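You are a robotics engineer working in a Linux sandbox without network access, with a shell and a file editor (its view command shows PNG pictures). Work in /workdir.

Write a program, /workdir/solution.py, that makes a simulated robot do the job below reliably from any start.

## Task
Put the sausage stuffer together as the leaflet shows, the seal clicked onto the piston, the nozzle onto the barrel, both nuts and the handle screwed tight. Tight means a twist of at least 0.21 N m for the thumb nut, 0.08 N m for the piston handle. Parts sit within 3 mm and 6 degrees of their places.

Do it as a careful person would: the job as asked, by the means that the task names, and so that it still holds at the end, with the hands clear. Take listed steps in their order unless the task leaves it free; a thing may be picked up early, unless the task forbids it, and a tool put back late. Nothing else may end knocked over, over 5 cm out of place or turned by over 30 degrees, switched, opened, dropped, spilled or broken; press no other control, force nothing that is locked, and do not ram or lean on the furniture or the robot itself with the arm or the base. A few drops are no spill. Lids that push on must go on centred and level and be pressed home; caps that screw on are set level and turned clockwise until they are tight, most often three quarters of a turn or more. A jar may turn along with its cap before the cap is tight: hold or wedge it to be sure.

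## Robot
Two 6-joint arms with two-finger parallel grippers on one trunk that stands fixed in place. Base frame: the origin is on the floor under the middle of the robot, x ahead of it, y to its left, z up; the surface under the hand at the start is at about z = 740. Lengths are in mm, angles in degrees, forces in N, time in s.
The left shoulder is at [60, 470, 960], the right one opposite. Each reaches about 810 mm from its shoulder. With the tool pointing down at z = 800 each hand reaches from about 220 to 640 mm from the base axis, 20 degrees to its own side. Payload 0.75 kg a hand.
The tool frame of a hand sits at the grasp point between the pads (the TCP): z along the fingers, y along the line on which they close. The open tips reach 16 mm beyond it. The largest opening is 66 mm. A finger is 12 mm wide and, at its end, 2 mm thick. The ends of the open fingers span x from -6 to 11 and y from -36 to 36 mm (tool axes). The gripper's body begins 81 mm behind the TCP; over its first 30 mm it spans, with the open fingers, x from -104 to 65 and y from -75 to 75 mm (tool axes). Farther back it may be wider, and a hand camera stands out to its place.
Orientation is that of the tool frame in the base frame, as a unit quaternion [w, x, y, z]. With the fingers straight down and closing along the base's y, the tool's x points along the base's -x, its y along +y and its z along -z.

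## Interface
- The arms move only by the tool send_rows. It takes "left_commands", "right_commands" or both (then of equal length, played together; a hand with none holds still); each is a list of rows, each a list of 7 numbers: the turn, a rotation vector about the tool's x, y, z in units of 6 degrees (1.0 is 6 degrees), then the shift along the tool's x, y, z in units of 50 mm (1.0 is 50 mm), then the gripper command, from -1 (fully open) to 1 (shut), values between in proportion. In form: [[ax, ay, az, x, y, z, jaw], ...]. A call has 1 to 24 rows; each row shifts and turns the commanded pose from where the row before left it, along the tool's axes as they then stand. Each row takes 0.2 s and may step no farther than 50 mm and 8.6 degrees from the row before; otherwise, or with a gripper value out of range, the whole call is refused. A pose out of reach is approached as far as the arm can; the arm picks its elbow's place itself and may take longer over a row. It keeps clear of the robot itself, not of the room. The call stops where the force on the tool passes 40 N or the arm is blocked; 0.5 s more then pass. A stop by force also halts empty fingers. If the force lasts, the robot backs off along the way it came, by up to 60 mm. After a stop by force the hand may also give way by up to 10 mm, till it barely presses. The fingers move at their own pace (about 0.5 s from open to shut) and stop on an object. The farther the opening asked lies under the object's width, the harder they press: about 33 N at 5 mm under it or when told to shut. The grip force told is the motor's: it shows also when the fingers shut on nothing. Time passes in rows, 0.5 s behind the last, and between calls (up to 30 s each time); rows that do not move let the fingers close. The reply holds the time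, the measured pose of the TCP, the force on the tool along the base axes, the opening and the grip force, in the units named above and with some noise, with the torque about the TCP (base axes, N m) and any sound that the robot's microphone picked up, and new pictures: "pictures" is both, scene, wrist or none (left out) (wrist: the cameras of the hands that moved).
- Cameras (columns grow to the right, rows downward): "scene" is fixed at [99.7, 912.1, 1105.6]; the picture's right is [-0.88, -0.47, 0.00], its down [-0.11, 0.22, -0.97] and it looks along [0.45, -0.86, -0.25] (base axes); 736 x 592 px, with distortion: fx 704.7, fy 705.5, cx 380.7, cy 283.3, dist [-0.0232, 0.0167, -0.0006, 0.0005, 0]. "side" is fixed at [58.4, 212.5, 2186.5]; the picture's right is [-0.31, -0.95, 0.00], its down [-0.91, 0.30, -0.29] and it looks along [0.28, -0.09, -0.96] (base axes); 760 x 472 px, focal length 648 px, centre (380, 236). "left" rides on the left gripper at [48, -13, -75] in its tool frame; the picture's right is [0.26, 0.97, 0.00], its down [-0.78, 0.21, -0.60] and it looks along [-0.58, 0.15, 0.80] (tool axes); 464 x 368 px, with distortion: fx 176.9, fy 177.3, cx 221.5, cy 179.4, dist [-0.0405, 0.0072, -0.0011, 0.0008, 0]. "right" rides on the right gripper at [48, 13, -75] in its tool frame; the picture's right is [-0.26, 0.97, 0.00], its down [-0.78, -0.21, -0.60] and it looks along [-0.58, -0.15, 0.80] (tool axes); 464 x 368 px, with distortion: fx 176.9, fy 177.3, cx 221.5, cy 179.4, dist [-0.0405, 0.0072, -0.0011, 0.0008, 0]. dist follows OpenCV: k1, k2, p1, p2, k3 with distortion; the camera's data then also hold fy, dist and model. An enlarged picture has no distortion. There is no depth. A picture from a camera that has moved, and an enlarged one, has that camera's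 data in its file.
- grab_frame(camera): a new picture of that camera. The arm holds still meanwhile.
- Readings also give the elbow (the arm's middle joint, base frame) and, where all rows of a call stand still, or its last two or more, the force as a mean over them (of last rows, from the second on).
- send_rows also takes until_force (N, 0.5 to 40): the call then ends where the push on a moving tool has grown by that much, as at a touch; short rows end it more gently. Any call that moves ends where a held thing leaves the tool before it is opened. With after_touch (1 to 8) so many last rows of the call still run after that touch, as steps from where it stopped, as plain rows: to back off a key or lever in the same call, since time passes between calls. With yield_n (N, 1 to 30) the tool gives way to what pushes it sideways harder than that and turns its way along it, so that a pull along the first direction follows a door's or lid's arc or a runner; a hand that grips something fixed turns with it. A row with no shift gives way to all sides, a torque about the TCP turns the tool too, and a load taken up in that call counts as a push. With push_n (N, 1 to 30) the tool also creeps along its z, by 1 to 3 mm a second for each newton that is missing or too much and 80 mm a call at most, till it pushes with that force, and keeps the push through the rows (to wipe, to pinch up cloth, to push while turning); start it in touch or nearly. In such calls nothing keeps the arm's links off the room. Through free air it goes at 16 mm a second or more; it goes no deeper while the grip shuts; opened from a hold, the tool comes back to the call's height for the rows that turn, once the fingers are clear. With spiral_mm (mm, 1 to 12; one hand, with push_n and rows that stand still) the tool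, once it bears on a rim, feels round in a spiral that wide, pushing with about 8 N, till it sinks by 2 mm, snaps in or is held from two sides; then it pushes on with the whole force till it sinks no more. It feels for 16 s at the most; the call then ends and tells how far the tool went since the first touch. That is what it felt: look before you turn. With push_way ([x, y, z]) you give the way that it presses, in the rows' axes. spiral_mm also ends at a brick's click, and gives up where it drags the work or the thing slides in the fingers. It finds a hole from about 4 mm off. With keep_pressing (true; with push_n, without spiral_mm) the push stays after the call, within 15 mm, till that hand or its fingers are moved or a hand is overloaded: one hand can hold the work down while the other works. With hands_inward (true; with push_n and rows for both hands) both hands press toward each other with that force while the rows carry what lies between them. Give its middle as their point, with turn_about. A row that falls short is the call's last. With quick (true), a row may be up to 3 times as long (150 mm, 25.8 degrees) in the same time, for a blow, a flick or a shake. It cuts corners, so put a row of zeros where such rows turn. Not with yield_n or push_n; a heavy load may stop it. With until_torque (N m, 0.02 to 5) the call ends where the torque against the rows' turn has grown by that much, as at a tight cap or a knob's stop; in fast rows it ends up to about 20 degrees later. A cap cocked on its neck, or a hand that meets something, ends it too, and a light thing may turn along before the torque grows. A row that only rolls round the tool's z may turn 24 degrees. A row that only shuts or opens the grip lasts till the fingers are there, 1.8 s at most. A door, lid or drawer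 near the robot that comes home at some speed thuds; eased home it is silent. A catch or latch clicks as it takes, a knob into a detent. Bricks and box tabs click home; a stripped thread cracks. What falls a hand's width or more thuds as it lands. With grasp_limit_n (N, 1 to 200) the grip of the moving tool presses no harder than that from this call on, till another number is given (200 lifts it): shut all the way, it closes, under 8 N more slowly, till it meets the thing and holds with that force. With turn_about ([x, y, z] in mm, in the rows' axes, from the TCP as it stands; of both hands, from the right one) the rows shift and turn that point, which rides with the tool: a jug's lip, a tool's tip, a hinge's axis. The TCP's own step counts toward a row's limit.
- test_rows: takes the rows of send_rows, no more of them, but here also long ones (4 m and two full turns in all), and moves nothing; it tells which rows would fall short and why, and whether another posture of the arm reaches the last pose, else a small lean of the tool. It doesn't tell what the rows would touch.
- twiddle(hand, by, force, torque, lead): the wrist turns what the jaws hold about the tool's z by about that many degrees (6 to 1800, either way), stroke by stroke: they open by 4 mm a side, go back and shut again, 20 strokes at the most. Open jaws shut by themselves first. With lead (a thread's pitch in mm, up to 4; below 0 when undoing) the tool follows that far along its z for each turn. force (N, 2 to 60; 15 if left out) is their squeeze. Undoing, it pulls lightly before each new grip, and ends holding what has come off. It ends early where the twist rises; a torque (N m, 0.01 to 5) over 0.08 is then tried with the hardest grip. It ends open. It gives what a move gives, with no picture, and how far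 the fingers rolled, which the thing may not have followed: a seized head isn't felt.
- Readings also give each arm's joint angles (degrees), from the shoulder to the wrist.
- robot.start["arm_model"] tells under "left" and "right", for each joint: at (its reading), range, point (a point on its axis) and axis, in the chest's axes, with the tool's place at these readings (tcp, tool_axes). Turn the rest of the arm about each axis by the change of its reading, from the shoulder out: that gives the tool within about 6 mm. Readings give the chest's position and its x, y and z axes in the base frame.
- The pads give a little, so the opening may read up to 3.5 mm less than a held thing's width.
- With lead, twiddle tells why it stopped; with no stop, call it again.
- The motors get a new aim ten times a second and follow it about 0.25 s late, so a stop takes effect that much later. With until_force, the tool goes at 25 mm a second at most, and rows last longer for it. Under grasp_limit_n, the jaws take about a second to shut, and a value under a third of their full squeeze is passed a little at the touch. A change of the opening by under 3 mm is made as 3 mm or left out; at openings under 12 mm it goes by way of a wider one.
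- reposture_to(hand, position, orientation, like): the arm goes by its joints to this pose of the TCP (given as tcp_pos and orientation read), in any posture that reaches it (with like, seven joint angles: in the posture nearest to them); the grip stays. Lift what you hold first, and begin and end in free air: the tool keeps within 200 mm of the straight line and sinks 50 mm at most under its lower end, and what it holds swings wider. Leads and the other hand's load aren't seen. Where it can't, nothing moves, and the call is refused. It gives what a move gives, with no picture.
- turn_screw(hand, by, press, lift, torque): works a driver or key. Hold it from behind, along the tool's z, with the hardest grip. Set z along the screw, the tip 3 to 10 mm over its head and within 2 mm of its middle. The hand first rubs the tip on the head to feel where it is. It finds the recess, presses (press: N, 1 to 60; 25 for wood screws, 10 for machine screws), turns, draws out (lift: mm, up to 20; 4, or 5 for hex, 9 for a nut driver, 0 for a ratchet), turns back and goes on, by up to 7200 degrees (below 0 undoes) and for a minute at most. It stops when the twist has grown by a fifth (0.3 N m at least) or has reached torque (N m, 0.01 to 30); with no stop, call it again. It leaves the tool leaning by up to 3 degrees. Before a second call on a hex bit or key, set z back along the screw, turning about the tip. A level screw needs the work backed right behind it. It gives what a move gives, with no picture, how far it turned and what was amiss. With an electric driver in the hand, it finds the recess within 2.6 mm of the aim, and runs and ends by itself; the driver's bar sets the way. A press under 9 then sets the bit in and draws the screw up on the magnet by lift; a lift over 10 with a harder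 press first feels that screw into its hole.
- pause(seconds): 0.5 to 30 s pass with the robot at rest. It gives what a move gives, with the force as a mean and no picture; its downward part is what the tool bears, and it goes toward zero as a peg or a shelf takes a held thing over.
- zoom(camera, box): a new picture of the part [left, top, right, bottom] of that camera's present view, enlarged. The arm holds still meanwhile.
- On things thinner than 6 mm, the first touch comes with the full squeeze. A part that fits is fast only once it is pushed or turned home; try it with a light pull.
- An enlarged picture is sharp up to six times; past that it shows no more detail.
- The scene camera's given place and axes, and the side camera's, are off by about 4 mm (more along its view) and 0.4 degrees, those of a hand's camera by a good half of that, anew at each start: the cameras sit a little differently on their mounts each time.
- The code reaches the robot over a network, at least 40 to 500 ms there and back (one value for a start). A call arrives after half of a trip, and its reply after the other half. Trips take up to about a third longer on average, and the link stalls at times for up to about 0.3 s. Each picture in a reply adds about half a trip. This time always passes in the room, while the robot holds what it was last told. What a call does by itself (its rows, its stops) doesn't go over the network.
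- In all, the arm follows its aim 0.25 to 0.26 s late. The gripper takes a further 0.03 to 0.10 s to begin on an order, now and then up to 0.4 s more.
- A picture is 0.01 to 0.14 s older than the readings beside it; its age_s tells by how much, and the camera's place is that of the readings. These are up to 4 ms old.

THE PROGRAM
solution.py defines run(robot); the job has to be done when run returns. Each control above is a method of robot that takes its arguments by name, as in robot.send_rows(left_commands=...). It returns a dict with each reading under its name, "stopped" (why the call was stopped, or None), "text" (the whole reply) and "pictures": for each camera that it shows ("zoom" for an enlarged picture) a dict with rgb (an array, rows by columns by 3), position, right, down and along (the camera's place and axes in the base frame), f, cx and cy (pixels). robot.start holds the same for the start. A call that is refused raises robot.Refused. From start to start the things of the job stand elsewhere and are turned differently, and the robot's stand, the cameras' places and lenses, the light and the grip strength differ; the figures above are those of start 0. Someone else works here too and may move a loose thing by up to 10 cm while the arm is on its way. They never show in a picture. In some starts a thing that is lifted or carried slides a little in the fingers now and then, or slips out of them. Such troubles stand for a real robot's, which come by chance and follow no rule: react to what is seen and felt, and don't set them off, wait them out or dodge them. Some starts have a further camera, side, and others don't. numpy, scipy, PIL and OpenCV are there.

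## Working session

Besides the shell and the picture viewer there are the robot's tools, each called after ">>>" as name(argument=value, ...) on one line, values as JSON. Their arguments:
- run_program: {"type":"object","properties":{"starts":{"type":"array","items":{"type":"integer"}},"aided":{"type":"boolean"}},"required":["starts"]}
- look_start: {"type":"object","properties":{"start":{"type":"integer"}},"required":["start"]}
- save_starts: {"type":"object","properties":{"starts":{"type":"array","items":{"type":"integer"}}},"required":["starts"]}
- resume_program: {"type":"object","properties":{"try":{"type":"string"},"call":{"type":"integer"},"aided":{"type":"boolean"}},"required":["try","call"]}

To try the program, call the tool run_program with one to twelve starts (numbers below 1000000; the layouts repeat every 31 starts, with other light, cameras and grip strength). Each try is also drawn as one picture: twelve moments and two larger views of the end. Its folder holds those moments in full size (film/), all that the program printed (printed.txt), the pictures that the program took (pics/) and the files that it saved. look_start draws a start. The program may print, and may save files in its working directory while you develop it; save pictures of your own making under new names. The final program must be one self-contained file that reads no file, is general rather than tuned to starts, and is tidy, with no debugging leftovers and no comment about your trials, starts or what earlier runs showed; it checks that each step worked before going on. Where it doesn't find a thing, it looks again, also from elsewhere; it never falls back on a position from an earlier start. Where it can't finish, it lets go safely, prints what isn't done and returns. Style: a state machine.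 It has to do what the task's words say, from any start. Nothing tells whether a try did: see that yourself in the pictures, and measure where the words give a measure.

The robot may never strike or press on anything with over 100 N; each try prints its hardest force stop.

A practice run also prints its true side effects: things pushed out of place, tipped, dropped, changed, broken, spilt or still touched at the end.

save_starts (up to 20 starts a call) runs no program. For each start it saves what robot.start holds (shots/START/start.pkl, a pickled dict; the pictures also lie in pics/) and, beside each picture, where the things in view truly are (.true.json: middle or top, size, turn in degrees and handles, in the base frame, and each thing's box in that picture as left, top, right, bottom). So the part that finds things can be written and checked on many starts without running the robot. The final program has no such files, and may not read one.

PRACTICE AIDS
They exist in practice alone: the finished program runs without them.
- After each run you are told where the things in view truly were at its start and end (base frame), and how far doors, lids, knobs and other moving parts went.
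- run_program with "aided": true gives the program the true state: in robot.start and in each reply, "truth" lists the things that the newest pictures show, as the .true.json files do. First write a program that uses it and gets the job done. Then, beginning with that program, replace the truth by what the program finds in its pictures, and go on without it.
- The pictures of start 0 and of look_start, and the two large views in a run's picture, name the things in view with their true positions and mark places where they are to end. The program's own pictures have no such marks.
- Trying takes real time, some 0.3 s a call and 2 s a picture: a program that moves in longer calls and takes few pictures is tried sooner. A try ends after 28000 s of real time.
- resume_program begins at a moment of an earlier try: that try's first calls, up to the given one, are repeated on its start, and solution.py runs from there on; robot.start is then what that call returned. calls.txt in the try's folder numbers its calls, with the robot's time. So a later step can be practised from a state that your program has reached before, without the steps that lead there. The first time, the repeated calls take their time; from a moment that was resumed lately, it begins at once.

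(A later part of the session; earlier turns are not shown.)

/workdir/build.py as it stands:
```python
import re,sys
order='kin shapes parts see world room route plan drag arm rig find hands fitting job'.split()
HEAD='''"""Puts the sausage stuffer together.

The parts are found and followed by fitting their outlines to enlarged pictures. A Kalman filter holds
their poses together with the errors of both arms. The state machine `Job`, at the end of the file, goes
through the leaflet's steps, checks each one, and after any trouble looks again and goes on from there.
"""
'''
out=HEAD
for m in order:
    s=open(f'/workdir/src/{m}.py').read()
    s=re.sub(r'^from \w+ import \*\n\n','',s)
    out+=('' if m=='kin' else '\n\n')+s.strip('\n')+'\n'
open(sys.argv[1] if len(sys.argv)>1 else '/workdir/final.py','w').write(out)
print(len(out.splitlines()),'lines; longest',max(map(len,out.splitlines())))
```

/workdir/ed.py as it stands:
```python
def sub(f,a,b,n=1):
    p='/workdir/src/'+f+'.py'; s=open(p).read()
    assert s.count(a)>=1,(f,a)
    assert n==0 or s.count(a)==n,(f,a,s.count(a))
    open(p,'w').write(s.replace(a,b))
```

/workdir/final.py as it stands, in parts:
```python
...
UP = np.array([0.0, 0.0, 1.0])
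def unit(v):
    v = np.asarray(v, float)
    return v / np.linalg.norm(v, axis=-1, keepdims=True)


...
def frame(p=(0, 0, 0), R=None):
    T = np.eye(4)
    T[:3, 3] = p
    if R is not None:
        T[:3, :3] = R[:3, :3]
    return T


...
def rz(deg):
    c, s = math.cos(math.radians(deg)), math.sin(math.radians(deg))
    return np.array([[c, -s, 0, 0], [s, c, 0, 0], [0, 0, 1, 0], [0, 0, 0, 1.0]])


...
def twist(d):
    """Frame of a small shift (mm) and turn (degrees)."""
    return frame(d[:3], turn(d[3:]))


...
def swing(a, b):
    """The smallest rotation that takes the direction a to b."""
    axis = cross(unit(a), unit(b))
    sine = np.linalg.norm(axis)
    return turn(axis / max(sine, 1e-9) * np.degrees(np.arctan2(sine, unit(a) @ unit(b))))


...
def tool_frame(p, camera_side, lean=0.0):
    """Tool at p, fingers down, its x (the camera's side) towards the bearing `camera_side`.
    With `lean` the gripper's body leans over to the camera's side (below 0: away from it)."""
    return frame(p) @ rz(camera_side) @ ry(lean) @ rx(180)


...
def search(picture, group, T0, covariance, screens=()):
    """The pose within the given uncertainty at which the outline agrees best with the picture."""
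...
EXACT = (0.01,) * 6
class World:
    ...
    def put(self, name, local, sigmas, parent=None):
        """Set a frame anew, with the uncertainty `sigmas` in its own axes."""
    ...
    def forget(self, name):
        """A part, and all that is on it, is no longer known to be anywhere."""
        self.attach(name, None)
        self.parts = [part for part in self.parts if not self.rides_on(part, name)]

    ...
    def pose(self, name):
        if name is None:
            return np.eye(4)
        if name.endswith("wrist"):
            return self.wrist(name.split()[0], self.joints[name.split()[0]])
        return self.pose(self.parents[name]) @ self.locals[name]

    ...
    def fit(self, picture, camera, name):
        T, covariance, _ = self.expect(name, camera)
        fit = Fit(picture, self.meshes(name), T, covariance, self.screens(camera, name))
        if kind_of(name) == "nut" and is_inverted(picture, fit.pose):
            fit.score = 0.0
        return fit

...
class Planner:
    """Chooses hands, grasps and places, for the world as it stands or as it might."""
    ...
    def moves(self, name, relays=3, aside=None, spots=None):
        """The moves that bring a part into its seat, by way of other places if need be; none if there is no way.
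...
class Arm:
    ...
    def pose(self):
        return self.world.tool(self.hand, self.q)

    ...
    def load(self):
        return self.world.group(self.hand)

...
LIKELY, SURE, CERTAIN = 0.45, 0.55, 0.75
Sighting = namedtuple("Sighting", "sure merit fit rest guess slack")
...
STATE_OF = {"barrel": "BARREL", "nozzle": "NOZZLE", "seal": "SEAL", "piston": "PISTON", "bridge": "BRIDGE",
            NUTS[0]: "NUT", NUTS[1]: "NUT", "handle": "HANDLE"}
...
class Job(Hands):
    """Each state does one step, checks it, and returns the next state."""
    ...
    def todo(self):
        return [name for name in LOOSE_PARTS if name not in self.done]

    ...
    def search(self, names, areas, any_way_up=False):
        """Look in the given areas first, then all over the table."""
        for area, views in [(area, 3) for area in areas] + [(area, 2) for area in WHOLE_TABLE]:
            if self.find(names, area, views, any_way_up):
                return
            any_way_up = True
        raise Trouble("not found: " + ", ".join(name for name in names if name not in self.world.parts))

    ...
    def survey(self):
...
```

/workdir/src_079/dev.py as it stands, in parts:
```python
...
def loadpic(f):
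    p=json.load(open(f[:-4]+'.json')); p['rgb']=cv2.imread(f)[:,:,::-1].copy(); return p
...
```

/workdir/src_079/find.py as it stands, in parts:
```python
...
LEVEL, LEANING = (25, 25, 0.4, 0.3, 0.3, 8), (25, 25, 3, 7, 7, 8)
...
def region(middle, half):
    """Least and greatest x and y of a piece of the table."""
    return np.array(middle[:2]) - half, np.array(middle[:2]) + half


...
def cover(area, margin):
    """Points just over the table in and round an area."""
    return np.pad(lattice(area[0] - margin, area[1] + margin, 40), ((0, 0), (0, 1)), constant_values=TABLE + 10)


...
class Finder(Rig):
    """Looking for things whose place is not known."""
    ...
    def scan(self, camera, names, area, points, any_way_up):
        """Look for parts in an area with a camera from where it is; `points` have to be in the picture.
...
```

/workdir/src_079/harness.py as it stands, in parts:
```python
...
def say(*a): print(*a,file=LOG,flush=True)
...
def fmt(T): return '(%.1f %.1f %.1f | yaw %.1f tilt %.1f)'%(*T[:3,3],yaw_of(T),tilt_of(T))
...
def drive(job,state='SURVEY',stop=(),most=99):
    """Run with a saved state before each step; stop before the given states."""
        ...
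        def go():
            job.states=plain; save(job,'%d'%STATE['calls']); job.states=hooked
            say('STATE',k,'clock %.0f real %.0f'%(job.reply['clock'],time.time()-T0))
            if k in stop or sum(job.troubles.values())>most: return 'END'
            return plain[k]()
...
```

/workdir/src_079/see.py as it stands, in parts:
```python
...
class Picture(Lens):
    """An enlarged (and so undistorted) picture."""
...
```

View /workdir/v/a.png

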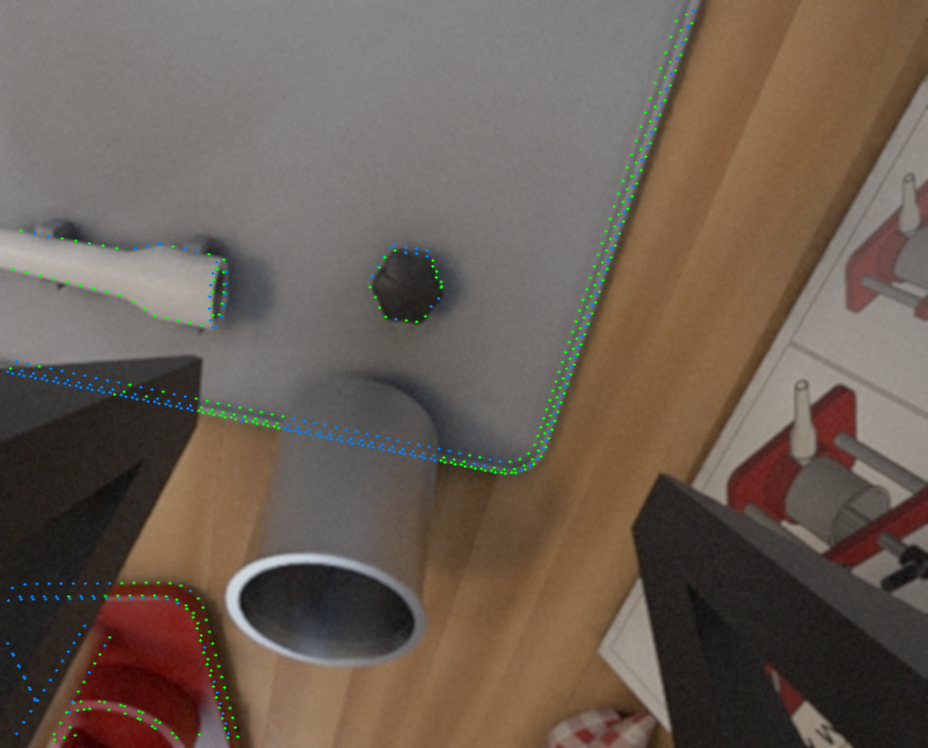

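```bash
cd /workdir && cat > t83.py <<'EOF'
from t80 import *
import find as F
D='/workdir/runs/079_start6019/pics/'
job=pickle.load(open('/tmp/off/j82.pkl','rb')); W=job.world
full=None
seq=[200,201,202,203,204]
def zoom(camera,box=None):
    k=seq.pop(0); p=loadpic(D+'%d_zoom.png'%k); print('zoom',k,box,p['f'],p['cx'],p['cy']); return Picture(p)
job.zoom=zoom
ob=F.Finder.bear_out
def bo(self,picture,camera,name,rest,T,step,slack):
    s=ob(self,picture,camera,name,rest,T,step,slack)
    if s.fit.score>.45: print('   ',s.sure,'merit %.2f score %.2f n%d'%(s.merit,s.fit.score,s.fit.count),'level' if slack is LEVEL else 'lean',fmt(W.pose('left camera')@s.fit.pose))
    return s
F.Finder.bear_out=bo
area=region((500,290),(140,140))
print(job.scan('left',['barrel'],area,cover(area,20),True))
print('barrel' in W.parts and fmt(W.pose('barrel')))
EOF
python3 t83.py; grep -n "def facing" -A32 src/see.py; grep -n "def is_inverted" -A22 src/see.py
```

```text
zoom 200 [102, 0, 353, 199] 357.7 212.2 286.0
zoom 201 [138, 121, 259, 217] 844.2 370.2 72.3
    False merit 2.89 score 0.48 n240 lean (513.0 211.9 774.1 | yaw 175.0 tilt 82.6)
    False merit 3.46 score 0.59 n221 lean (510.9 159.0 850.6 | yaw -123.5 tilt 163.1)
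    False merit 6.54 score 0.92 n385 lean (508.2 194.6 751.0 | yaw 80.0 tilt 17.3)
    False merit 6.63 score 0.93 n389 lean (508.5 194.6 751.0 | yaw -54.5 tilt 17.3)
    False merit 4.56 score 0.65 n370 lean (504.7 179.3 735.8 | yaw -115.1 tilt 15.4)
    False merit 4.81 score 0.85 n201 lean (509.6 150.7 842.9 | yaw -95.7 tilt 162.2)
    False merit 4.03 score 0.70 n214 lean (510.4 154.6 849.4 | yaw -113.7 tilt 163.4)
zoom 202 [148, 122, 267, 217] 688.7 325.1 194.0
    False merit 6.02 score 0.80 n464 lean (508.4 194.1 750.3 | yaw -34.0 tilt 17.2)
    False merit 3.94 score 0.53 n441 lean (508.2 155.9 849.0 | yaw -0.3 tilt 161.4)
    False merit 3.23 score 0.46 n381 lean (508.9 166.5 853.8 | yaw -93.7 tilt 169.0)
    False merit 4.28 score 0.62 n352 lean (510.1 159.1 852.3 | yaw -59.9 tilt 160.3)
    False merit 6.26 score 0.87 n407 lean (508.5 194.1 750.3 | yaw -101.3 tilt 17.2)
    False merit 4.67 score 0.65 n398 lean (506.5 189.2 745.4 | yaw -61.6 tilt 16.5)
zoom 203 [143, 133, 248, 217] 670.9 324.9 238.0
    False merit 6.38 score 0.89 n397 lean (508.0 194.4 750.2 | yaw -96.1 tilt 17.2)
    False merit 4.08 score 0.58 n373 lean (507.8 167.1 861.5 | yaw -94.2 tilt 164.1)
    False merit 4.61 score 0.66 n372 lean (508.8 163.2 854.6 | yaw -54.5 tilt 163.0)
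    False merit 6.32 score 0.88 n397 lean (508.1 194.4 750.2 | yaw -90.8 tilt 17.2)
    False merit 6.36 score 0.89 n397 lean (508.0 194.4 750.2 | yaw -64.8 tilt 17.2)
zoom 204 [151, 122, 259, 207] 1006.4 381.4 206.0
    False merit 3.73 score 0.47 n536 lean (508.9 151.5 842.7 | yaw 61.6 tilt 162.2)
    False merit 3.59 score 0.49 n427 lean (509.1 157.8 847.7 | yaw -3.7 tilt 164.1)
    False merit 3.79 score 0.46 n586 lean (508.9 151.4 842.6 | yaw 94.7 tilt 162.2)
    False merit 7.25 score 0.92 n527 lean (507.3 196.4 751.8 | yaw -63.5 tilt 17.5)
    False merit 7.04 score 0.88 n551 lean (507.4 196.3 751.7 | yaw -130.7 tilt 17.5)
{'barrel': array([514.72, 166.26, 799.84])}
False
225:def facing(picture, group, T, screens, beyond):
226-    """The turn about its axis at which a nearly symmetric part agrees best with a picture; None if in doubt.
227-    Only what lies `beyond` that far from the axis tells."""
228-    turns = np.arange(-9, 351, 2.0)
229-    for level in (0, 1):
230-        evidence = []
231-        for near in turns.reshape(-1, 10):
232-            middle = T @ rz(near.mean())
233-            outline = Outline(picture, group, middle, screens, beyond=beyond)
234-            evidence += list((outline.scores(middle, T @ np.array([rz(a) for a in near]), level) - 0.2) * len(outline))
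235-        best = turns[np.argmax(evidence)]
236-        if max(evidence) > np.array(evidence)[abs(wrap(turns - best)) > 25].max() + 9 + 3 * level:
237-            return best
238-    return None
218:def is_inverted(picture, T):
219-    """Whether a picture shows a nut's brass collar where the pose T before the camera has its black top."""
220-    ring = apply(T, np.array([7 * heading(angle) + 19.7 * UP for angle in range(0, 360, 30)]))
221-    tones = picture.sample(picture.pixel(ring)[None])[0]
222-    return unit(T[:3, 3]) @ T[:3, 2] < -0.3 and np.median(tones[:, 1] / tones[:, 2]) > 1.35
223-
224-
225-def facing(picture, group, T, screens, beyond):
226-    """The turn about its axis at which a nearly symmetric part agrees best with a picture; None if in doubt.
227-    Only what lies `beyond` that far from the axis tells."""
228-    turns = np.arange(-9, 351, 2.0)
229-    for level in (0, 1):
230-        evidence = []
231-        for near in turns.reshape(-1, 10):
232-            middle = T @ rz(near.mean())
233-            outline = Outline(picture, group, middle, screens, beyond=beyond)
234-            evidence += list((outline.scores(middle, T @ np.array([rz(a) for a in near]), level) - 0.2) * len(outline))
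235-        best = turns[np.argmax(evidence)]
236-        if max(evidence) > np.array(evidence)[abs(wrap(turns - best)) > 25].max() + 9 + 3 * level:
237-            return best
238-    return None
```

```bash
cd /workdir && cat > t84.py <<'EOF'
from t80 import *
import find as F
D='/workdir/runs/079_start6019/pics/'
rng=np.random.default_rng(int(sys.argv[1]))
for trial in range(int(sys.argv[2])):
    job=pickle.load(open('/tmp/off/j82.pkl','rb')); W=job.world
    W.locals['left camera']=W.locals['left camera']@twist(rng.normal(0,(.6,.6,1.2,.12,.12,.12)))
    seq=[200,201,202,203,204]
    job.zoom=lambda camera,box=None: Picture(loadpic(D+'%d_zoom.png'%seq.pop(0)))
    area=region((500,290)+rng.normal(0,10,2),(140,140))
    h=job.scan('left',['barrel'],area,cover(area,20),True)
    ok='barrel' in W.parts
    print(trial,h,ok and fmt(W.pose('barrel')),ok and len(Planner(W).moves('barrel')),flush=True)
EOF
(python3 t84.py 1 7 > /tmp/o1 2>&1 &  python3 t84.py 2 7 > /tmp/o2 2>&1; wait); cat /tmp/o1 /tmp/o2
```

```text
0 {'barrel': array([516.95, 163.55, 799.69])} False False
1 {'barrel': array([499.06, 167.22, 800.18])} False False
2 {} (508.9 163.2 854.6 | yaw -44.1 tilt 163.0) 0
3 {} (507.4 163.2 853.9 | yaw -44.4 tilt 163.1) 0
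4 {'barrel': array([499.06, 165.8 , 800.21])} False False
5 {'barrel': array([506.02, 164.45, 799.71])} False False
6 {} (511.2 158.9 851.2 | yaw -43.9 tilt 163.3) 0
0 {} (510.6 158.2 850.3 | yaw -43.2 tilt 164.1) 0
1 {} (509.1 162.7 854.7 | yaw -133.7 tilt 163.1) 0
2 {'barrel': array([508.19, 164.62, 799.35])} False False
3 {'barrel': array([500.9 , 162.49, 798.91])} False False
4 {'barrel': array([508.52, 164.47, 799.13])} False False
5 {} (508.8 162.0 855.3 | yaw -44.4 tilt 163.1) 0
6 {'barrel': array([507.61, 162.37, 799.18])} False False
```

View /workdir/runs/079_start6012/film.png

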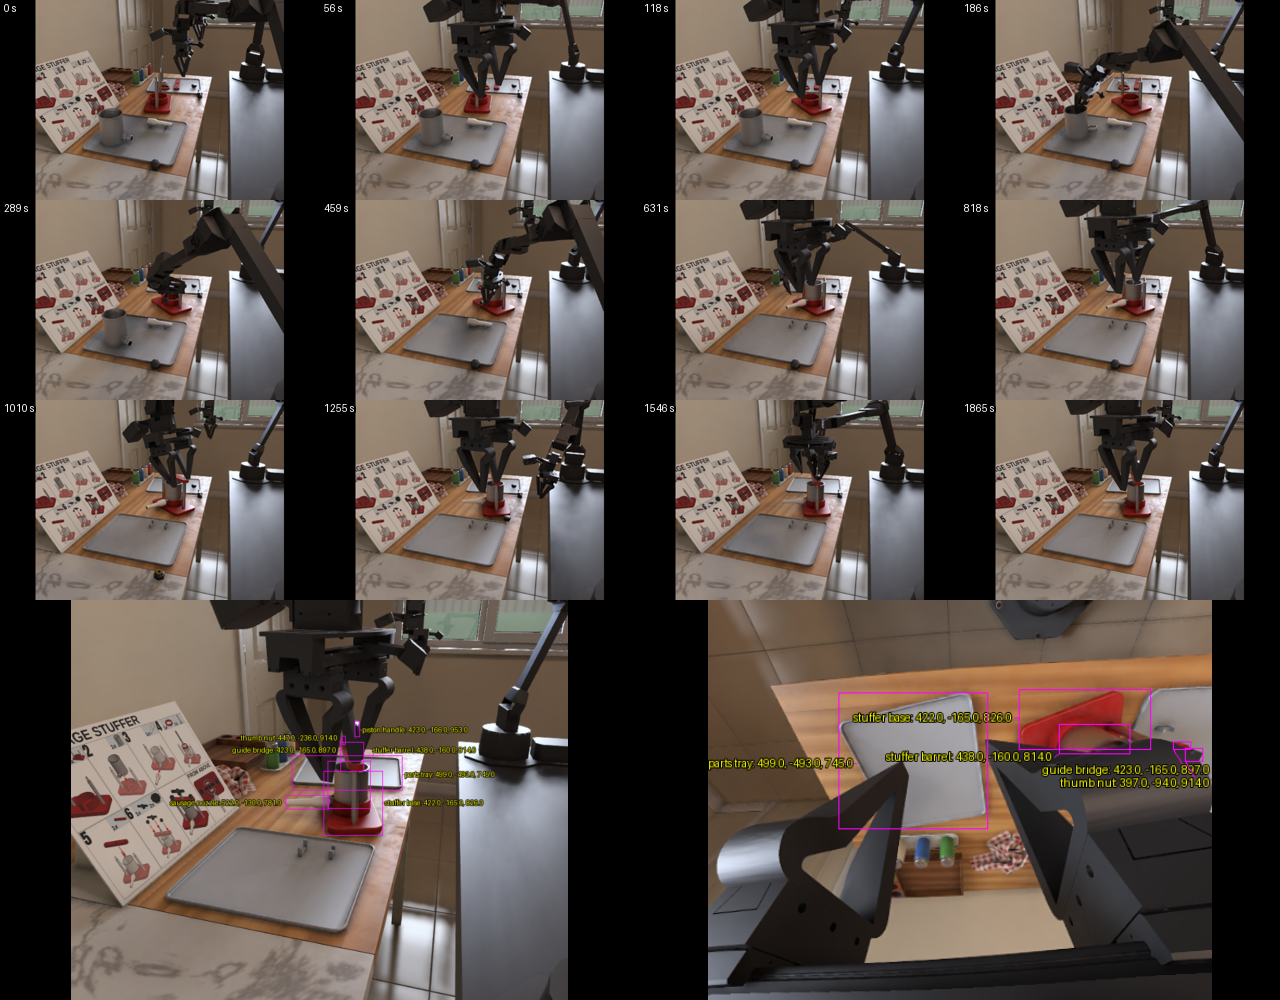

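```bash
cd /workdir && python3 - <<'EOF'
from ed import sub
sub('find','''Sighting = namedtuple("Sighting", "sure merit fit rest guess slack")''','''Sighting = namedtuple("Sighting", "sure merit faced fit rest guess slack")''')
sub('find','''        """How well a picture shows a part at about a guessed pose."""''','''        """How well a picture shows a part at about a guessed pose, and whether it tells which way it faces."""''')
sub('find','''        sure = (angle is not None and fit.score > SURE and fit.count > 40 and fit.surprise < 4.5
                and framed.mean() > 0.8 and (kind == "tray" or (framed & shown).mean() > 0.6))''','''        sure = (fit.score > (CERTAIN if angle is None else SURE) and fit.count > 40 and fit.surprise < 4.5
                and framed.mean() > 0.8 and (kind == "tray" or (framed & shown).mean() > 0.6))''')
sub('find','''        return Sighting(sure, (1 if slack is LEVEL else 0.88) * fit.score * fit.count ** 0.35, fit, rest, T, slack)''','''        merit = (1 if slack is LEVEL else 0.88) * (0.85 if angle is None else 1) * fit.score * fit.count ** 0.35
        return Sighting(sure, merit, angle is not None, fit, rest, T, slack)''')
sub('find','''                if found and (found[0][0] > rival or not any(s.sure and s.fit.score > CERTAIN for s in sightings)):''','''                certain = any(s.sure and s.faced and s.fit.score > CERTAIN for s in sightings)
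                if found and (found[0][0] > rival or not certain):''')
sub('find','''            if best and best.sure:''','''            if best and best.sure and best.faced:''')
sub('job','''            if name in self.todo[:1] and self.troubles[STATE_OF[name]] % 3 == 2:''','''            if name in self.todo[:1] and self.troubles[STATE_OF[name]] in (2, 4, 6):''')
EOF
(python3 t84.py 1 7 > /tmp/o1 2>&1 &  python3 t84.py 2 7 > /tmp/o2 2>&1; wait); cat /tmp/o1 /tmp/o2
cat > t85.py <<'EOF'
from t80 import *
job=pickle.load(open('/tmp/off/j82.pkl','rb')); W=job.world
ax=unit(np.array([0.,-1,0]))
T=frame((508,194.4,750.2),swing(UP,np.array([0,-np.sin(.3),np.cos(.3)])))@rz(-113)
W.put('barrel',T,EXACT); print(fmt(T),[(round(m.cost,1),m.hand) for m in Planner(W).moves('barrel')])
EOF
python3 t85.py; grep -n "reach" src/arm.py src/route.py src/fitting.py
```

```text
0 {'barrel': array([510.48, 161.64, 798.58])} False False
1 {'barrel': array([502.1 , 164.38, 798.45])} False False
2 {'barrel': array([515.01, 164.62, 799.35])} False False
3 {'barrel': array([500.37, 166.18, 799.41])} False False
4 {'barrel': array([507.26, 161.61, 798.17])} False False
5 {'barrel': array([506.02, 164.45, 799.71])} False False
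6 {'barrel': array([515.94, 165.34, 800.16])} False False
0 {'barrel': array([511.03, 164.19, 800.36])} False False
1 {'barrel': array([492.32, 180.35, 803.83])} False False
2 {'barrel': array([508.19, 164.62, 799.35])} False False
3 {'barrel': array([500.9 , 162.49, 798.91])} False False
4 {'barrel': array([501.59, 164.82, 798.61])} False False
5 {'barrel': array([504.28, 191.27, 808.99])} False False
6 {'barrel': array([497.45, 189.08, 807.77])} False False
(508.0 194.4 750.2 | yaw -114.0 tilt 17.2) [(np.float64(0.6), 'left')]
src/arm.py:20:    """A move is out of reach or not clear."""
src/arm.py:28:    """How far each aim has to lead its joint before it slides; the shoulder's grows with the reach."""
src/arm.py:29:    reach = 306 * math.sin(math.radians(q[1] + 11)) + 300 * math.sin(math.radians(q[1] + q[2]))
src/arm.py:30:    return np.array([0.3, 0.16 + 0.00105 * reach, 0.36, 0.1, 0.12, 0.22])
src/arm.py:110:            halted = reply["stopped"] or "out of reach" in reply["text"]
src/arm.py:126:        before, reached, pulled, aims = self.q, self.q, np.zeros(6), []
src/arm.py:129:            moving = abs(q - reached) > JOINT_GRAIN
src/arm.py:130:            pulled = np.where(moving, np.sign(q - reached), pulled)
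src/arm.py:131:            reached = np.where(moving, q, reached)
src/arm.py:133:            aims.append(forward(self.hand, reached + lead))
src/arm.py:146:            raise NoWay(f"the {self.hand} arm can't reach", (self.hand, T))
```

```bash
cd /workdir && python3 build.py final.py && python3 unused.py; python3 build.py solution.py && cp solution.py final_081.py && rm -rf src_081 && cp -r src src_081 && diff final_079.py final_081.py
```

```text
3165 lines; longest 120
unused []
twice []
long []
methods []
attrs set()
funcs ['run']
never set run state
3165 lines; longest 120
2096c2096
< Sighting = namedtuple("Sighting", "sure merit fit rest guess slack")
---
> Sighting = namedtuple("Sighting", "sure merit faced fit rest guess slack")
2186c2186
<         """How well a picture shows a part at about a guessed pose."""
---
>         """How well a picture shows a part at about a guessed pose, and whether it tells which way it faces."""
2198c2198
<         sure = (angle is not None and fit.score > SURE and fit.count > 40 and fit.surprise < 4.5
---
>         sure = (fit.score > (CERTAIN if angle is None else SURE) and fit.count > 40 and fit.surprise < 4.5
2205c2205,2206
<         return Sighting(sure, (1 if slack is LEVEL else 0.88) * fit.score * fit.count ** 0.35, fit, rest, T, slack)
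---
>         merit = (1 if slack is LEVEL else 0.88) * (0.85 if angle is None else 1) * fit.score * fit.count ** 0.35
>         return Sighting(sure, merit, angle is not None, fit, rest, T, slack)
2243c2244,2245
<                 if found and (found[0][0] > rival or not any(s.sure and s.fit.score > CERTAIN for s in sightings)):
---
>                 certain = any(s.sure and s.faced and s.fit.score > CERTAIN for s in sightings)
>                 if found and (found[0][0] > rival or not certain):
2250c2252
<             if best and best.sure:
---
>             if best and best.sure and best.faced:
3145c3147
<             if name in self.todo[:1] and self.troubles[STATE_OF[name]] % 3 == 2:
---
>             if name in self.todo[:1] and self.troubles[STATE_OF[name]] in (2, 4, 6):
```

>>> resume_program(try="079_start6019", call=169)

```text
start 6019: the program crashed; ended at 264 s after 0 calls; force stops 0; side effects: none; picture: runs/080_start6019/film.png
truly, at the start (base frame, mm): stuffer base middle [507.0, -9.0, 826.0], turned -75.0 degrees; stuffer barrel middle [499.0, 391.0, 799.0], turned -88.0 degrees; stuffer piston middle [529.0, -419.0, 836.0], turned -153.0 degrees; guide bridge middle [434.0, -312.0, 751.0], turned -95.0 degrees; sausage nozzle middle [383.0, 252.0, 764.0], turned -88.0 degrees; piston seal middle [523.0, -293.0, 750.0], turned -117.0 degrees; thumb nut middle [513.0, 277.0, 754.0], turned 97.0 degrees; thumb nut middle [375.0, -348.0, 754.0], turned -82.0 degrees; piston handle middle [308.0, -297.0, 759.0], turned -114.0 degrees; parts tray middle [449.0, -313.0, 745.0], turned -95.0 degrees; oregano shaker middle [695.0, -251.0, 786.0], turned -90.0 degrees; fennel shaker middle [695.0, -327.0, 786.0], turned -90.0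 degrees; parts tray middle [438.0, 329.0, 752.0], turned -88.0 degrees; parts tray middle [695.0, -365.0, 745.0], turned -90.0 degrees; parmesan shaker middle [695.0, -403.0, 786.0], turned -90.0 degrees; checked napkin middle [761.0, -49.0, 764.0], its own corners [[666.0, -63.0, 741.0], [717.0, 35.0, 740.0], [800.0, 21.0, 741.0], [788.0, -179.0, 743.0]], 24% lying open
truly, at the end (base frame, mm): stuffer base middle [396.0, -39.0, 826.0], turned -74.0 degrees; stuffer barrel middle [501.0, 165.0, 799.0], turned -23.0 degrees; stuffer piston middle [529.0, -419.0, 836.0], turned -153.0 degrees; guide bridge middle [434.0, -312.0, 751.0], turned -95.0 degrees; sausage nozzle middle [383.0, 252.0, 764.0], turned -88.0 degrees; piston seal middle [523.0, -293.0, 750.0], turned -117.0 degrees; thumb nut middle [513.0, 277.0, 754.0], turned 97.0 degrees; thumb nut middle [375.0, -348.0, 754.0], turned -82.0 degrees; piston handle middle [308.0, -297.0, 759.0], turned -114.0 degrees; parts tray middle [438.0, 329.0, 752.0], turned -88.0 degrees; leaflet middle [786.0, 294.0, 873.0], turned -92.0 degrees; parts tray middle [449.0, -313.0, 745.0], turned -95.0 degrees
Traceback (most recent call last):
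  File "solution.py", line 3165, in run
    Job(robot).run()
    ~~~^^^^^^^
  File "solution.py", line 2743, in __init__
    super().__init__(robot)
    ~~~~~~~~~~~~~~~~^^^^^^^
  File "solution.py", line 1924, in __init__
    self.arms = {hand: Arm(self, hand) for hand in SIDE}
                       ~~~^^^^^^^^^^^^
  File "solution.py", line 1693, in __init__
    self.camera_offset = start["pictures"][hand]["position"] - (self.aim @ CAMERA_MOUNT[hand])[:3, 3]
                         ~~~~~~~~~~~~~~~~~^^^^^^
KeyError: 'left'
```

```bash
cd /workdir && cat > solution.py <<'EOF'
import sys; sys.path.insert(0,'/workdir/src')
from harness import *
def run(robot):
    robot.start['pictures']={c:robot.grab_frame(camera=c)['pictures'][c] for c in ('scene','left','right')}
    job=Job(robot)
    def again(o=job.survey):
        o(); job.world.forget('barrel')
        job.go('left',tool_frame((500,330,1060),180)) if False else None
        job.search(['barrel'],[region((500,290),(140,140))],True); say('FOUND',fmt(job.world.pose('barrel')))
        job.states=dict(job.states)
        return 'BASE'
    job.states['SURVEY']=again
    drive(job,'SURVEY',stop=('NOZZLE',),most=5)
EOF
```

```text
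(no output)
```

>>> resume_program(try="079_start6019", call=169)

```text
start 6019: the program ran to its end; ended at 265 s after 3 calls; force stops 0; side effects: none; picture: runs/081_start6019/film.png
truly, at the start (base frame, mm): stuffer base middle [507.0, -9.0, 826.0], turned -75.0 degrees; stuffer barrel middle [499.0, 391.0, 799.0], turned -88.0 degrees; stuffer piston middle [529.0, -419.0, 836.0], turned -153.0 degrees; guide bridge middle [434.0, -312.0, 751.0], turned -95.0 degrees; sausage nozzle middle [383.0, 252.0, 764.0], turned -88.0 degrees; piston seal middle [523.0, -293.0, 750.0], turned -117.0 degrees; thumb nut middle [513.0, 277.0, 754.0], turned 97.0 degrees; thumb nut middle [375.0, -348.0, 754.0], turned -82.0 degrees; piston handle middle [308.0, -297.0, 759.0], turned -114.0 degrees; parts tray middle [449.0, -313.0, 745.0], turned -95.0 degrees; oregano shaker middle [695.0, -251.0, 786.0], turned -90.0 degrees; fennel shaker middle [695.0, -327.0, 786.0], turned -90.0 degrees; parts tray middle [438.0, 329.0, 752.0], turned -88.0 degrees; parts tray middle [695.0, -365.0, 745.0], turned -90.0 degrees; parmesan shaker middle [695.0, -403.0, 786.0], turned -90.0 degrees; checked napkin middle [761.0, -49.0, 764.0], its own corners [[666.0, -63.0, 741.0], [717.0, 35.0, 740.0], [800.0, 21.0, 741.0], [788.0, -179.0, 743.0]], 24% lying open
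truly, at the end (base frame, mm): stuffer base middle [396.0, -39.0, 826.0], turned -74.0 degrees; stuffer barrel middle [501.0, 165.0, 799.0], turned -23.0 degrees; stuffer piston middle [529.0, -419.0, 836.0], turned -153.0 degrees; guide bridge middle [434.0, -312.0, 751.0], turned -95.0 degrees; sausage nozzle middle [383.0, 252.0, 764.0], turned -88.0 degrees; piston seal middle [523.0, -293.0, 750.0], turned -117.0 degrees; thumb nut middle [513.0, 277.0, 754.0], turned 97.0 degrees; thumb nut middle [375.0, -348.0, 754.0], turned -82.0 degrees; piston handle middle [308.0, -297.0, 759.0], turned -114.0 degrees; parts tray middle [438.0, 329.0, 752.0], turned -88.0 degrees; leaflet middle [786.0, 294.0, 873.0], turned -92.0 degrees; parts tray middle [449.0, -313.0, 745.0], turned -95.0 degrees
SURVEY
trouble: Can't get local object 'run.<locals>.again'
RECOVER
trouble: 'NoneType' object has no attribute 'send_rows'
RECOVER
trouble: 'NoneType' object has no attribute 'send_rows'
RECOVER
trouble: 'NoneType' object has no attribute 'send_rows'
RECOVER
trouble: 'NoneType' object has no attribute 'send_rows'
RECOVER
trouble: 'NoneType' object has no attribute 'send_rows'
RECOVER
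trouble: 'NoneType' object has no attribute 'send_rows'
RECOVER
trouble: 'NoneType' object has no attribute 'send_rows'
GIVE UP
trouble: 'NoneType' object has no attribute 'send_rows'
not done: barrel, nozzle, seal, piston, bridge, first nut, second nut, handle
```

```bash
cd /workdir && cp final_081.py solution.py; d=$(ls -d runs/08*_start6019 | tail -1); echo $d; grep -E "STATE|FOUND|TROUBLE|REACH|SEATED|END|try left barrel|try right barrel|sweep .* barrel" $d/log.txt | cut -c1-170 | awk '!/try/ || /score 0\.[6-9]/' | head -60
```

```text
runs/081_start6019
TROUBLE SURVEY AttributeError("Can't get local object 'run.<locals>.again'") call 0
    job.states=plain; save(job,'%d'%STATE['calls']); job.states=hooked
    pickle.dump((job,STATE),open('state_%s.pkl'%tag,'wb')); job.robot=robot
TROUBLE RECOVER AttributeError("'NoneType' object has no attribute 'send_rows'") call 0
    r=_o(self,control,**k); STATE['calls']+=1
TROUBLE RECOVER AttributeError("'NoneType' object has no attribute 'send_rows'") call 0
    r=_o(self,control,**k); STATE['calls']+=1
TROUBLE RECOVER AttributeError("'NoneType' object has no attribute 'send_rows'") call 0
    r=_o(self,control,**k); STATE['calls']+=1
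TROUBLE RECOVER AttributeError("'NoneType' object has no attribute 'send_rows'") call 0
    r=_o(self,control,**k); STATE['calls']+=1
TROUBLE RECOVER AttributeError("'NoneType' object has no attribute 'send_rows'") call 0
    r=_o(self,control,**k); STATE['calls']+=1
TROUBLE RECOVER AttributeError("'NoneType' object has no attribute 'send_rows'") call 0
    r=_o(self,control,**k); STATE['calls']+=1
TROUBLE RECOVER AttributeError("'NoneType' object has no attribute 'send_rows'") call 0
    r=_o(self,control,**k); STATE['calls']+=1
TROUBLE GIVE UP AttributeError("'NoneType' object has no attribute 'send_rows'") call 0
    r=_o(self,control,**k); STATE['calls']+=1
END done [] clock 264 real 8
```

```bash
cd /workdir && cat > solution.py <<'EOF'
import sys; sys.path.insert(0,'/workdir/src')
from harness import *
def run(robot):
    robot.start['pictures']={c:robot.grab_frame(camera=c)['pictures'][c] for c in ('scene','left','right')}
    job=Job(robot); job.survey(); say('FOUND',fmt(job.world.pose('barrel')))
    for _ in range(3):
        job.world.forget('barrel')
        job.search(['barrel'],[region((500,290),(140,140))],True); say('FOUND',fmt(job.world.pose('barrel')))
    drive(job,'BASE',stop=('NOZZLE',),most=5)
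EOF
```

```text
(no output)
```

>>> resume_program(try="079_start6019", call=169)

```text
start 6019: the program ran to its end; ended at 467 s after 129 calls; force stops 0; side effects: none; picture: runs/082_start6019/film.png
truly, at the start (base frame, mm): stuffer base middle [507.0, -9.0, 826.0], turned -75.0 degrees; stuffer barrel middle [499.0, 391.0, 799.0], turned -88.0 degrees; stuffer piston middle [529.0, -419.0, 836.0], turned -153.0 degrees; guide bridge middle [434.0, -312.0, 751.0], turned -95.0 degrees; sausage nozzle middle [383.0, 252.0, 764.0], turned -88.0 degrees; piston seal middle [523.0, -293.0, 750.0], turned -117.0 degrees; thumb nut middle [513.0, 277.0, 754.0], turned 97.0 degrees; thumb nut middle [375.0, -348.0, 754.0], turned -82.0 degrees; piston handle middle [308.0, -297.0, 759.0], turned -114.0 degrees; parts tray middle [449.0, -313.0, 745.0], turned -95.0 degrees; oregano shaker middle [695.0, -251.0, 786.0], turned -90.0 degrees; fennel shaker middle [695.0, -327.0, 786.0], turned -90.0 degrees; parts tray middle [438.0, 329.0, 752.0], turned -88.0 degrees; parts tray middle [695.0, -365.0, 745.0], turned -90.0 degrees; parmesan shaker middle [695.0, -403.0, 786.0], turned -90.0 degrees; checked napkin middle [761.0, -49.0, 764.0], its own corners [[666.0, -63.0, 741.0], [717.0, 35.0, 740.0], [800.0, 21.0, 741.0], [788.0, -179.0, 743.0]], 24% lying open
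truly, at the end (base frame, mm): stuffer base middle [396.0, -39.0, 826.0], turned -74.0 degrees; stuffer barrel middle [381.0, -43.0, 814.0], turned -74.0 degrees; stuffer piston middle [529.0, -419.0, 836.0], turned -153.0 degrees; guide bridge middle [434.0, -312.0, 751.0], turned -95.0 degrees; sausage nozzle middle [383.0, 252.0, 764.0], turned -88.0 degrees; piston seal middle [523.0, -293.0, 750.0], turned -117.0 degrees; thumb nut middle [513.0, 277.0, 754.0], turned 97.0 degrees; thumb nut middle [375.0, -348.0, 754.0], turned -82.0 degrees; piston handle middle [308.0, -297.0, 759.0], turned -114.0 degrees; parts tray middle [449.0, -313.0, 745.0], turned -95.0 degrees; parts tray middle [438.0, 329.0, 752.0], turned -88.0 degrees; oregano shaker middle [695.0, -251.0, 786.0], turned -90.0 degrees; checked napkin middle [761.0, -49.0, 764.0], its own corners [[666.0, -63.0, 741.0], [717.0, 35.0, 740.0], [800.0, 21.0, 741.0], [788.0, -179.0, 743.0]], 24% lying open
BASE
BARREL
NOZZLE
not done: nozzle, seal, piston, bridge, first nut, second nut, handle
```

```bash
cd /workdir && cp final_081.py solution.py; d=$(ls -d runs/08*_start6019 | tail -1); echo $d; grep -E "STATE|FOUND|TROUBLE|REACH|SEATED|END|sweep .* barrel" $d/log.txt | cut -c1-170 | head -60
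```

```text
runs/082_start6019
  pic 12 sweep left barrel f=253 step 8.7 0.7s: 0.72 (499 113); 0.49 (305 199); 0.48 (431 216)
  pic 37 sweep left barrel f=235 step 9.6 0.6s: 0.58 (517 161); 0.49 (545 89); 0.43 (499 225)
  pic 42 sweep left barrel f=417 step 9.5 0.1s: 0.95 (516 164)
  pic 47 sweep left barrel f=258 step 8.7 0.3s: 0.57 (516 199); 0.40 (533 148); 0.35 (431 148)
  pic 53 sweep left barrel f=409 step 9.7 0.1s: 1.12 (506 144)
  pic 86 sweep left barrel f=314 step 8.7 1.0s: 0.64 (559 105); 0.55 (517 156); 0.48 (259 113)
  pic 91 sweep right barrel f=248 step 8.8 0.3s: 0.34 (309 -197); 0.31 (234 44); 0.30 (200 -25)
  pic 96 sweep right barrel f=223 step 10.0 0.3s: 0.40 (220 46); 0.38 (515 163); 0.35 (258 -3)
FOUND (507.8 191.8 743.8 | yaw -111.3 tilt 17.3)
  pic 102 sweep left barrel f=395 step 11.2 0.8s: 0.64 (521 191); 0.60 (516 188); 0.60 (567 228)
  pic 103 sweep left barrel f=735 step 6.2 0.2s: 0.61 (519 190); 0.56 (521 191); 0.53 (480 206)
  pic 124 sweep left barrel f=725 step 6.4 0.3s: 0.65 (516 190); 0.57 (478 205); 0.56 (518 188)
  pic 145 sweep left barrel f=702 step 6.8 0.3s: 0.68 (517 190); 0.60 (518 190); 0.59 (479 206)
  pic 168 sweep left barrel f=923 step 5.5 0.3s: 0.65 (592 246); 0.63 (599 118); 0.58 (632 265)
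  pic 181 sweep left barrel f=419 step 9.8 0.1s: 2.09 (509 163); 1.92 (511 163); 1.11 (550 190)
  pic 182 sweep left barrel f=758 step 5.4 0.5s: 1.71 (509 163); 1.50 (507 166); 0.91 (468 182)
  pic 197 sweep left barrel f=647 step 6.3 0.2s: 1.78 (510 161); 1.63 (510 165); 0.95 (476 193)
FOUND (507.7 161.4 740.1 | yaw -115.3 tilt 0.0)
  pic 210 sweep left barrel f=393 step 11.4 0.4s: 0.67 (522 187); 0.66 (527 188); 0.61 (553 331)
  pic 211 sweep left barrel f=670 step 7.1 0.2s: 0.68 (517 188); 0.60 (518 188); 0.54 (483 206)
  pic 236 sweep left barrel f=750 step 6.2 0.2s: 0.66 (519 186); 0.61 (521 191); 0.54 (448 136)
  pic 255 sweep left barrel f=721 step 6.6 0.1s: 0.63 (543 264); 0.62 (539 265); 0.60 (501 279)
  pic 278 sweep left barrel f=674 step 6.8 0.5s: 0.65 (428 153); 0.64 (526 204); 0.49 (520 187)
  pic 293 sweep left barrel f=422 step 9.4 0.3s: 1.09 (561 152); 1.07 (472 207); 0.97 (518 165)
  pic 294 sweep left barrel f=590 step 6.7 0.1s: 1.06 (473 210); 1.00 (559 151); 1.00 (513 160)
FOUND (509.5 195.6 746.7 | yaw -108.2 tilt 17.9)
  pic 320 sweep left barrel f=392 step 11.4 0.8s: 0.78 (490 208); 0.72 (514 186); 0.72 (553 208)
  pic 321 sweep left barrel f=798 step 6.1 0.4s: 1.16 (510 149); 1.06 (510 146); 1.06 (514 223)
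  pic 344 sweep left barrel f=766 step 6.4 0.4s: 1.19 (508 149); 1.04 (515 222); 1.04 (510 146)
  pic 367 sweep left barrel f=714 step 6.5 0.1s: 0.87 (493 200); 0.81 (598 173); 0.67 (519 230)
  pic 384 sweep left barrel f=702 step 6.6 0.1s: 0.87 (493 200); 0.77 (598 173); 0.63 (519 230)
  pic 393 sweep left barrel f=417 step 9.4 0.1s: 1.07 (515 167); 0.87 (583 175); 0.86 (464 166)
  pic 394 sweep left barrel f=573 step 6.7 0.2s: 1.04 (513 163); 0.95 (473 211); 0.91 (566 159)
FOUND (510.0 196.8 746.0 | yaw -104.6 tilt 17.9)
STATE BASE clock 427 real 260
STATE BARREL clock 427 real 263
 REACH barrel left cost 0.6 lean 16 (510.0 196.8 746.0 | yaw -104.6 tilt 17.9) to (396.5 -39.4 758.8 | yaw -164.1 tilt 0.1) call 93
 SEATED barrel True [0.2 0.7 0.5] (-0.3 -0.6 19.2 | yaw -0.5 tilt 0.1)
STATE NOZZLE clock 467 real 331
END done ['barrel'] clock 467 real 331
```

```bash
cd /workdir && cmp solution.py final_081.py && echo same && grep -nE "^(import|from) " solution.py && grep -nE "open\(|pickle|truth|imwrite" solution.py
```

```text
same
7:import copy
8:import math
9:from collections import Counter, namedtuple
11:import cv2
12:import numpy as np
13:from scipy.spatial.transform import Rotation
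```

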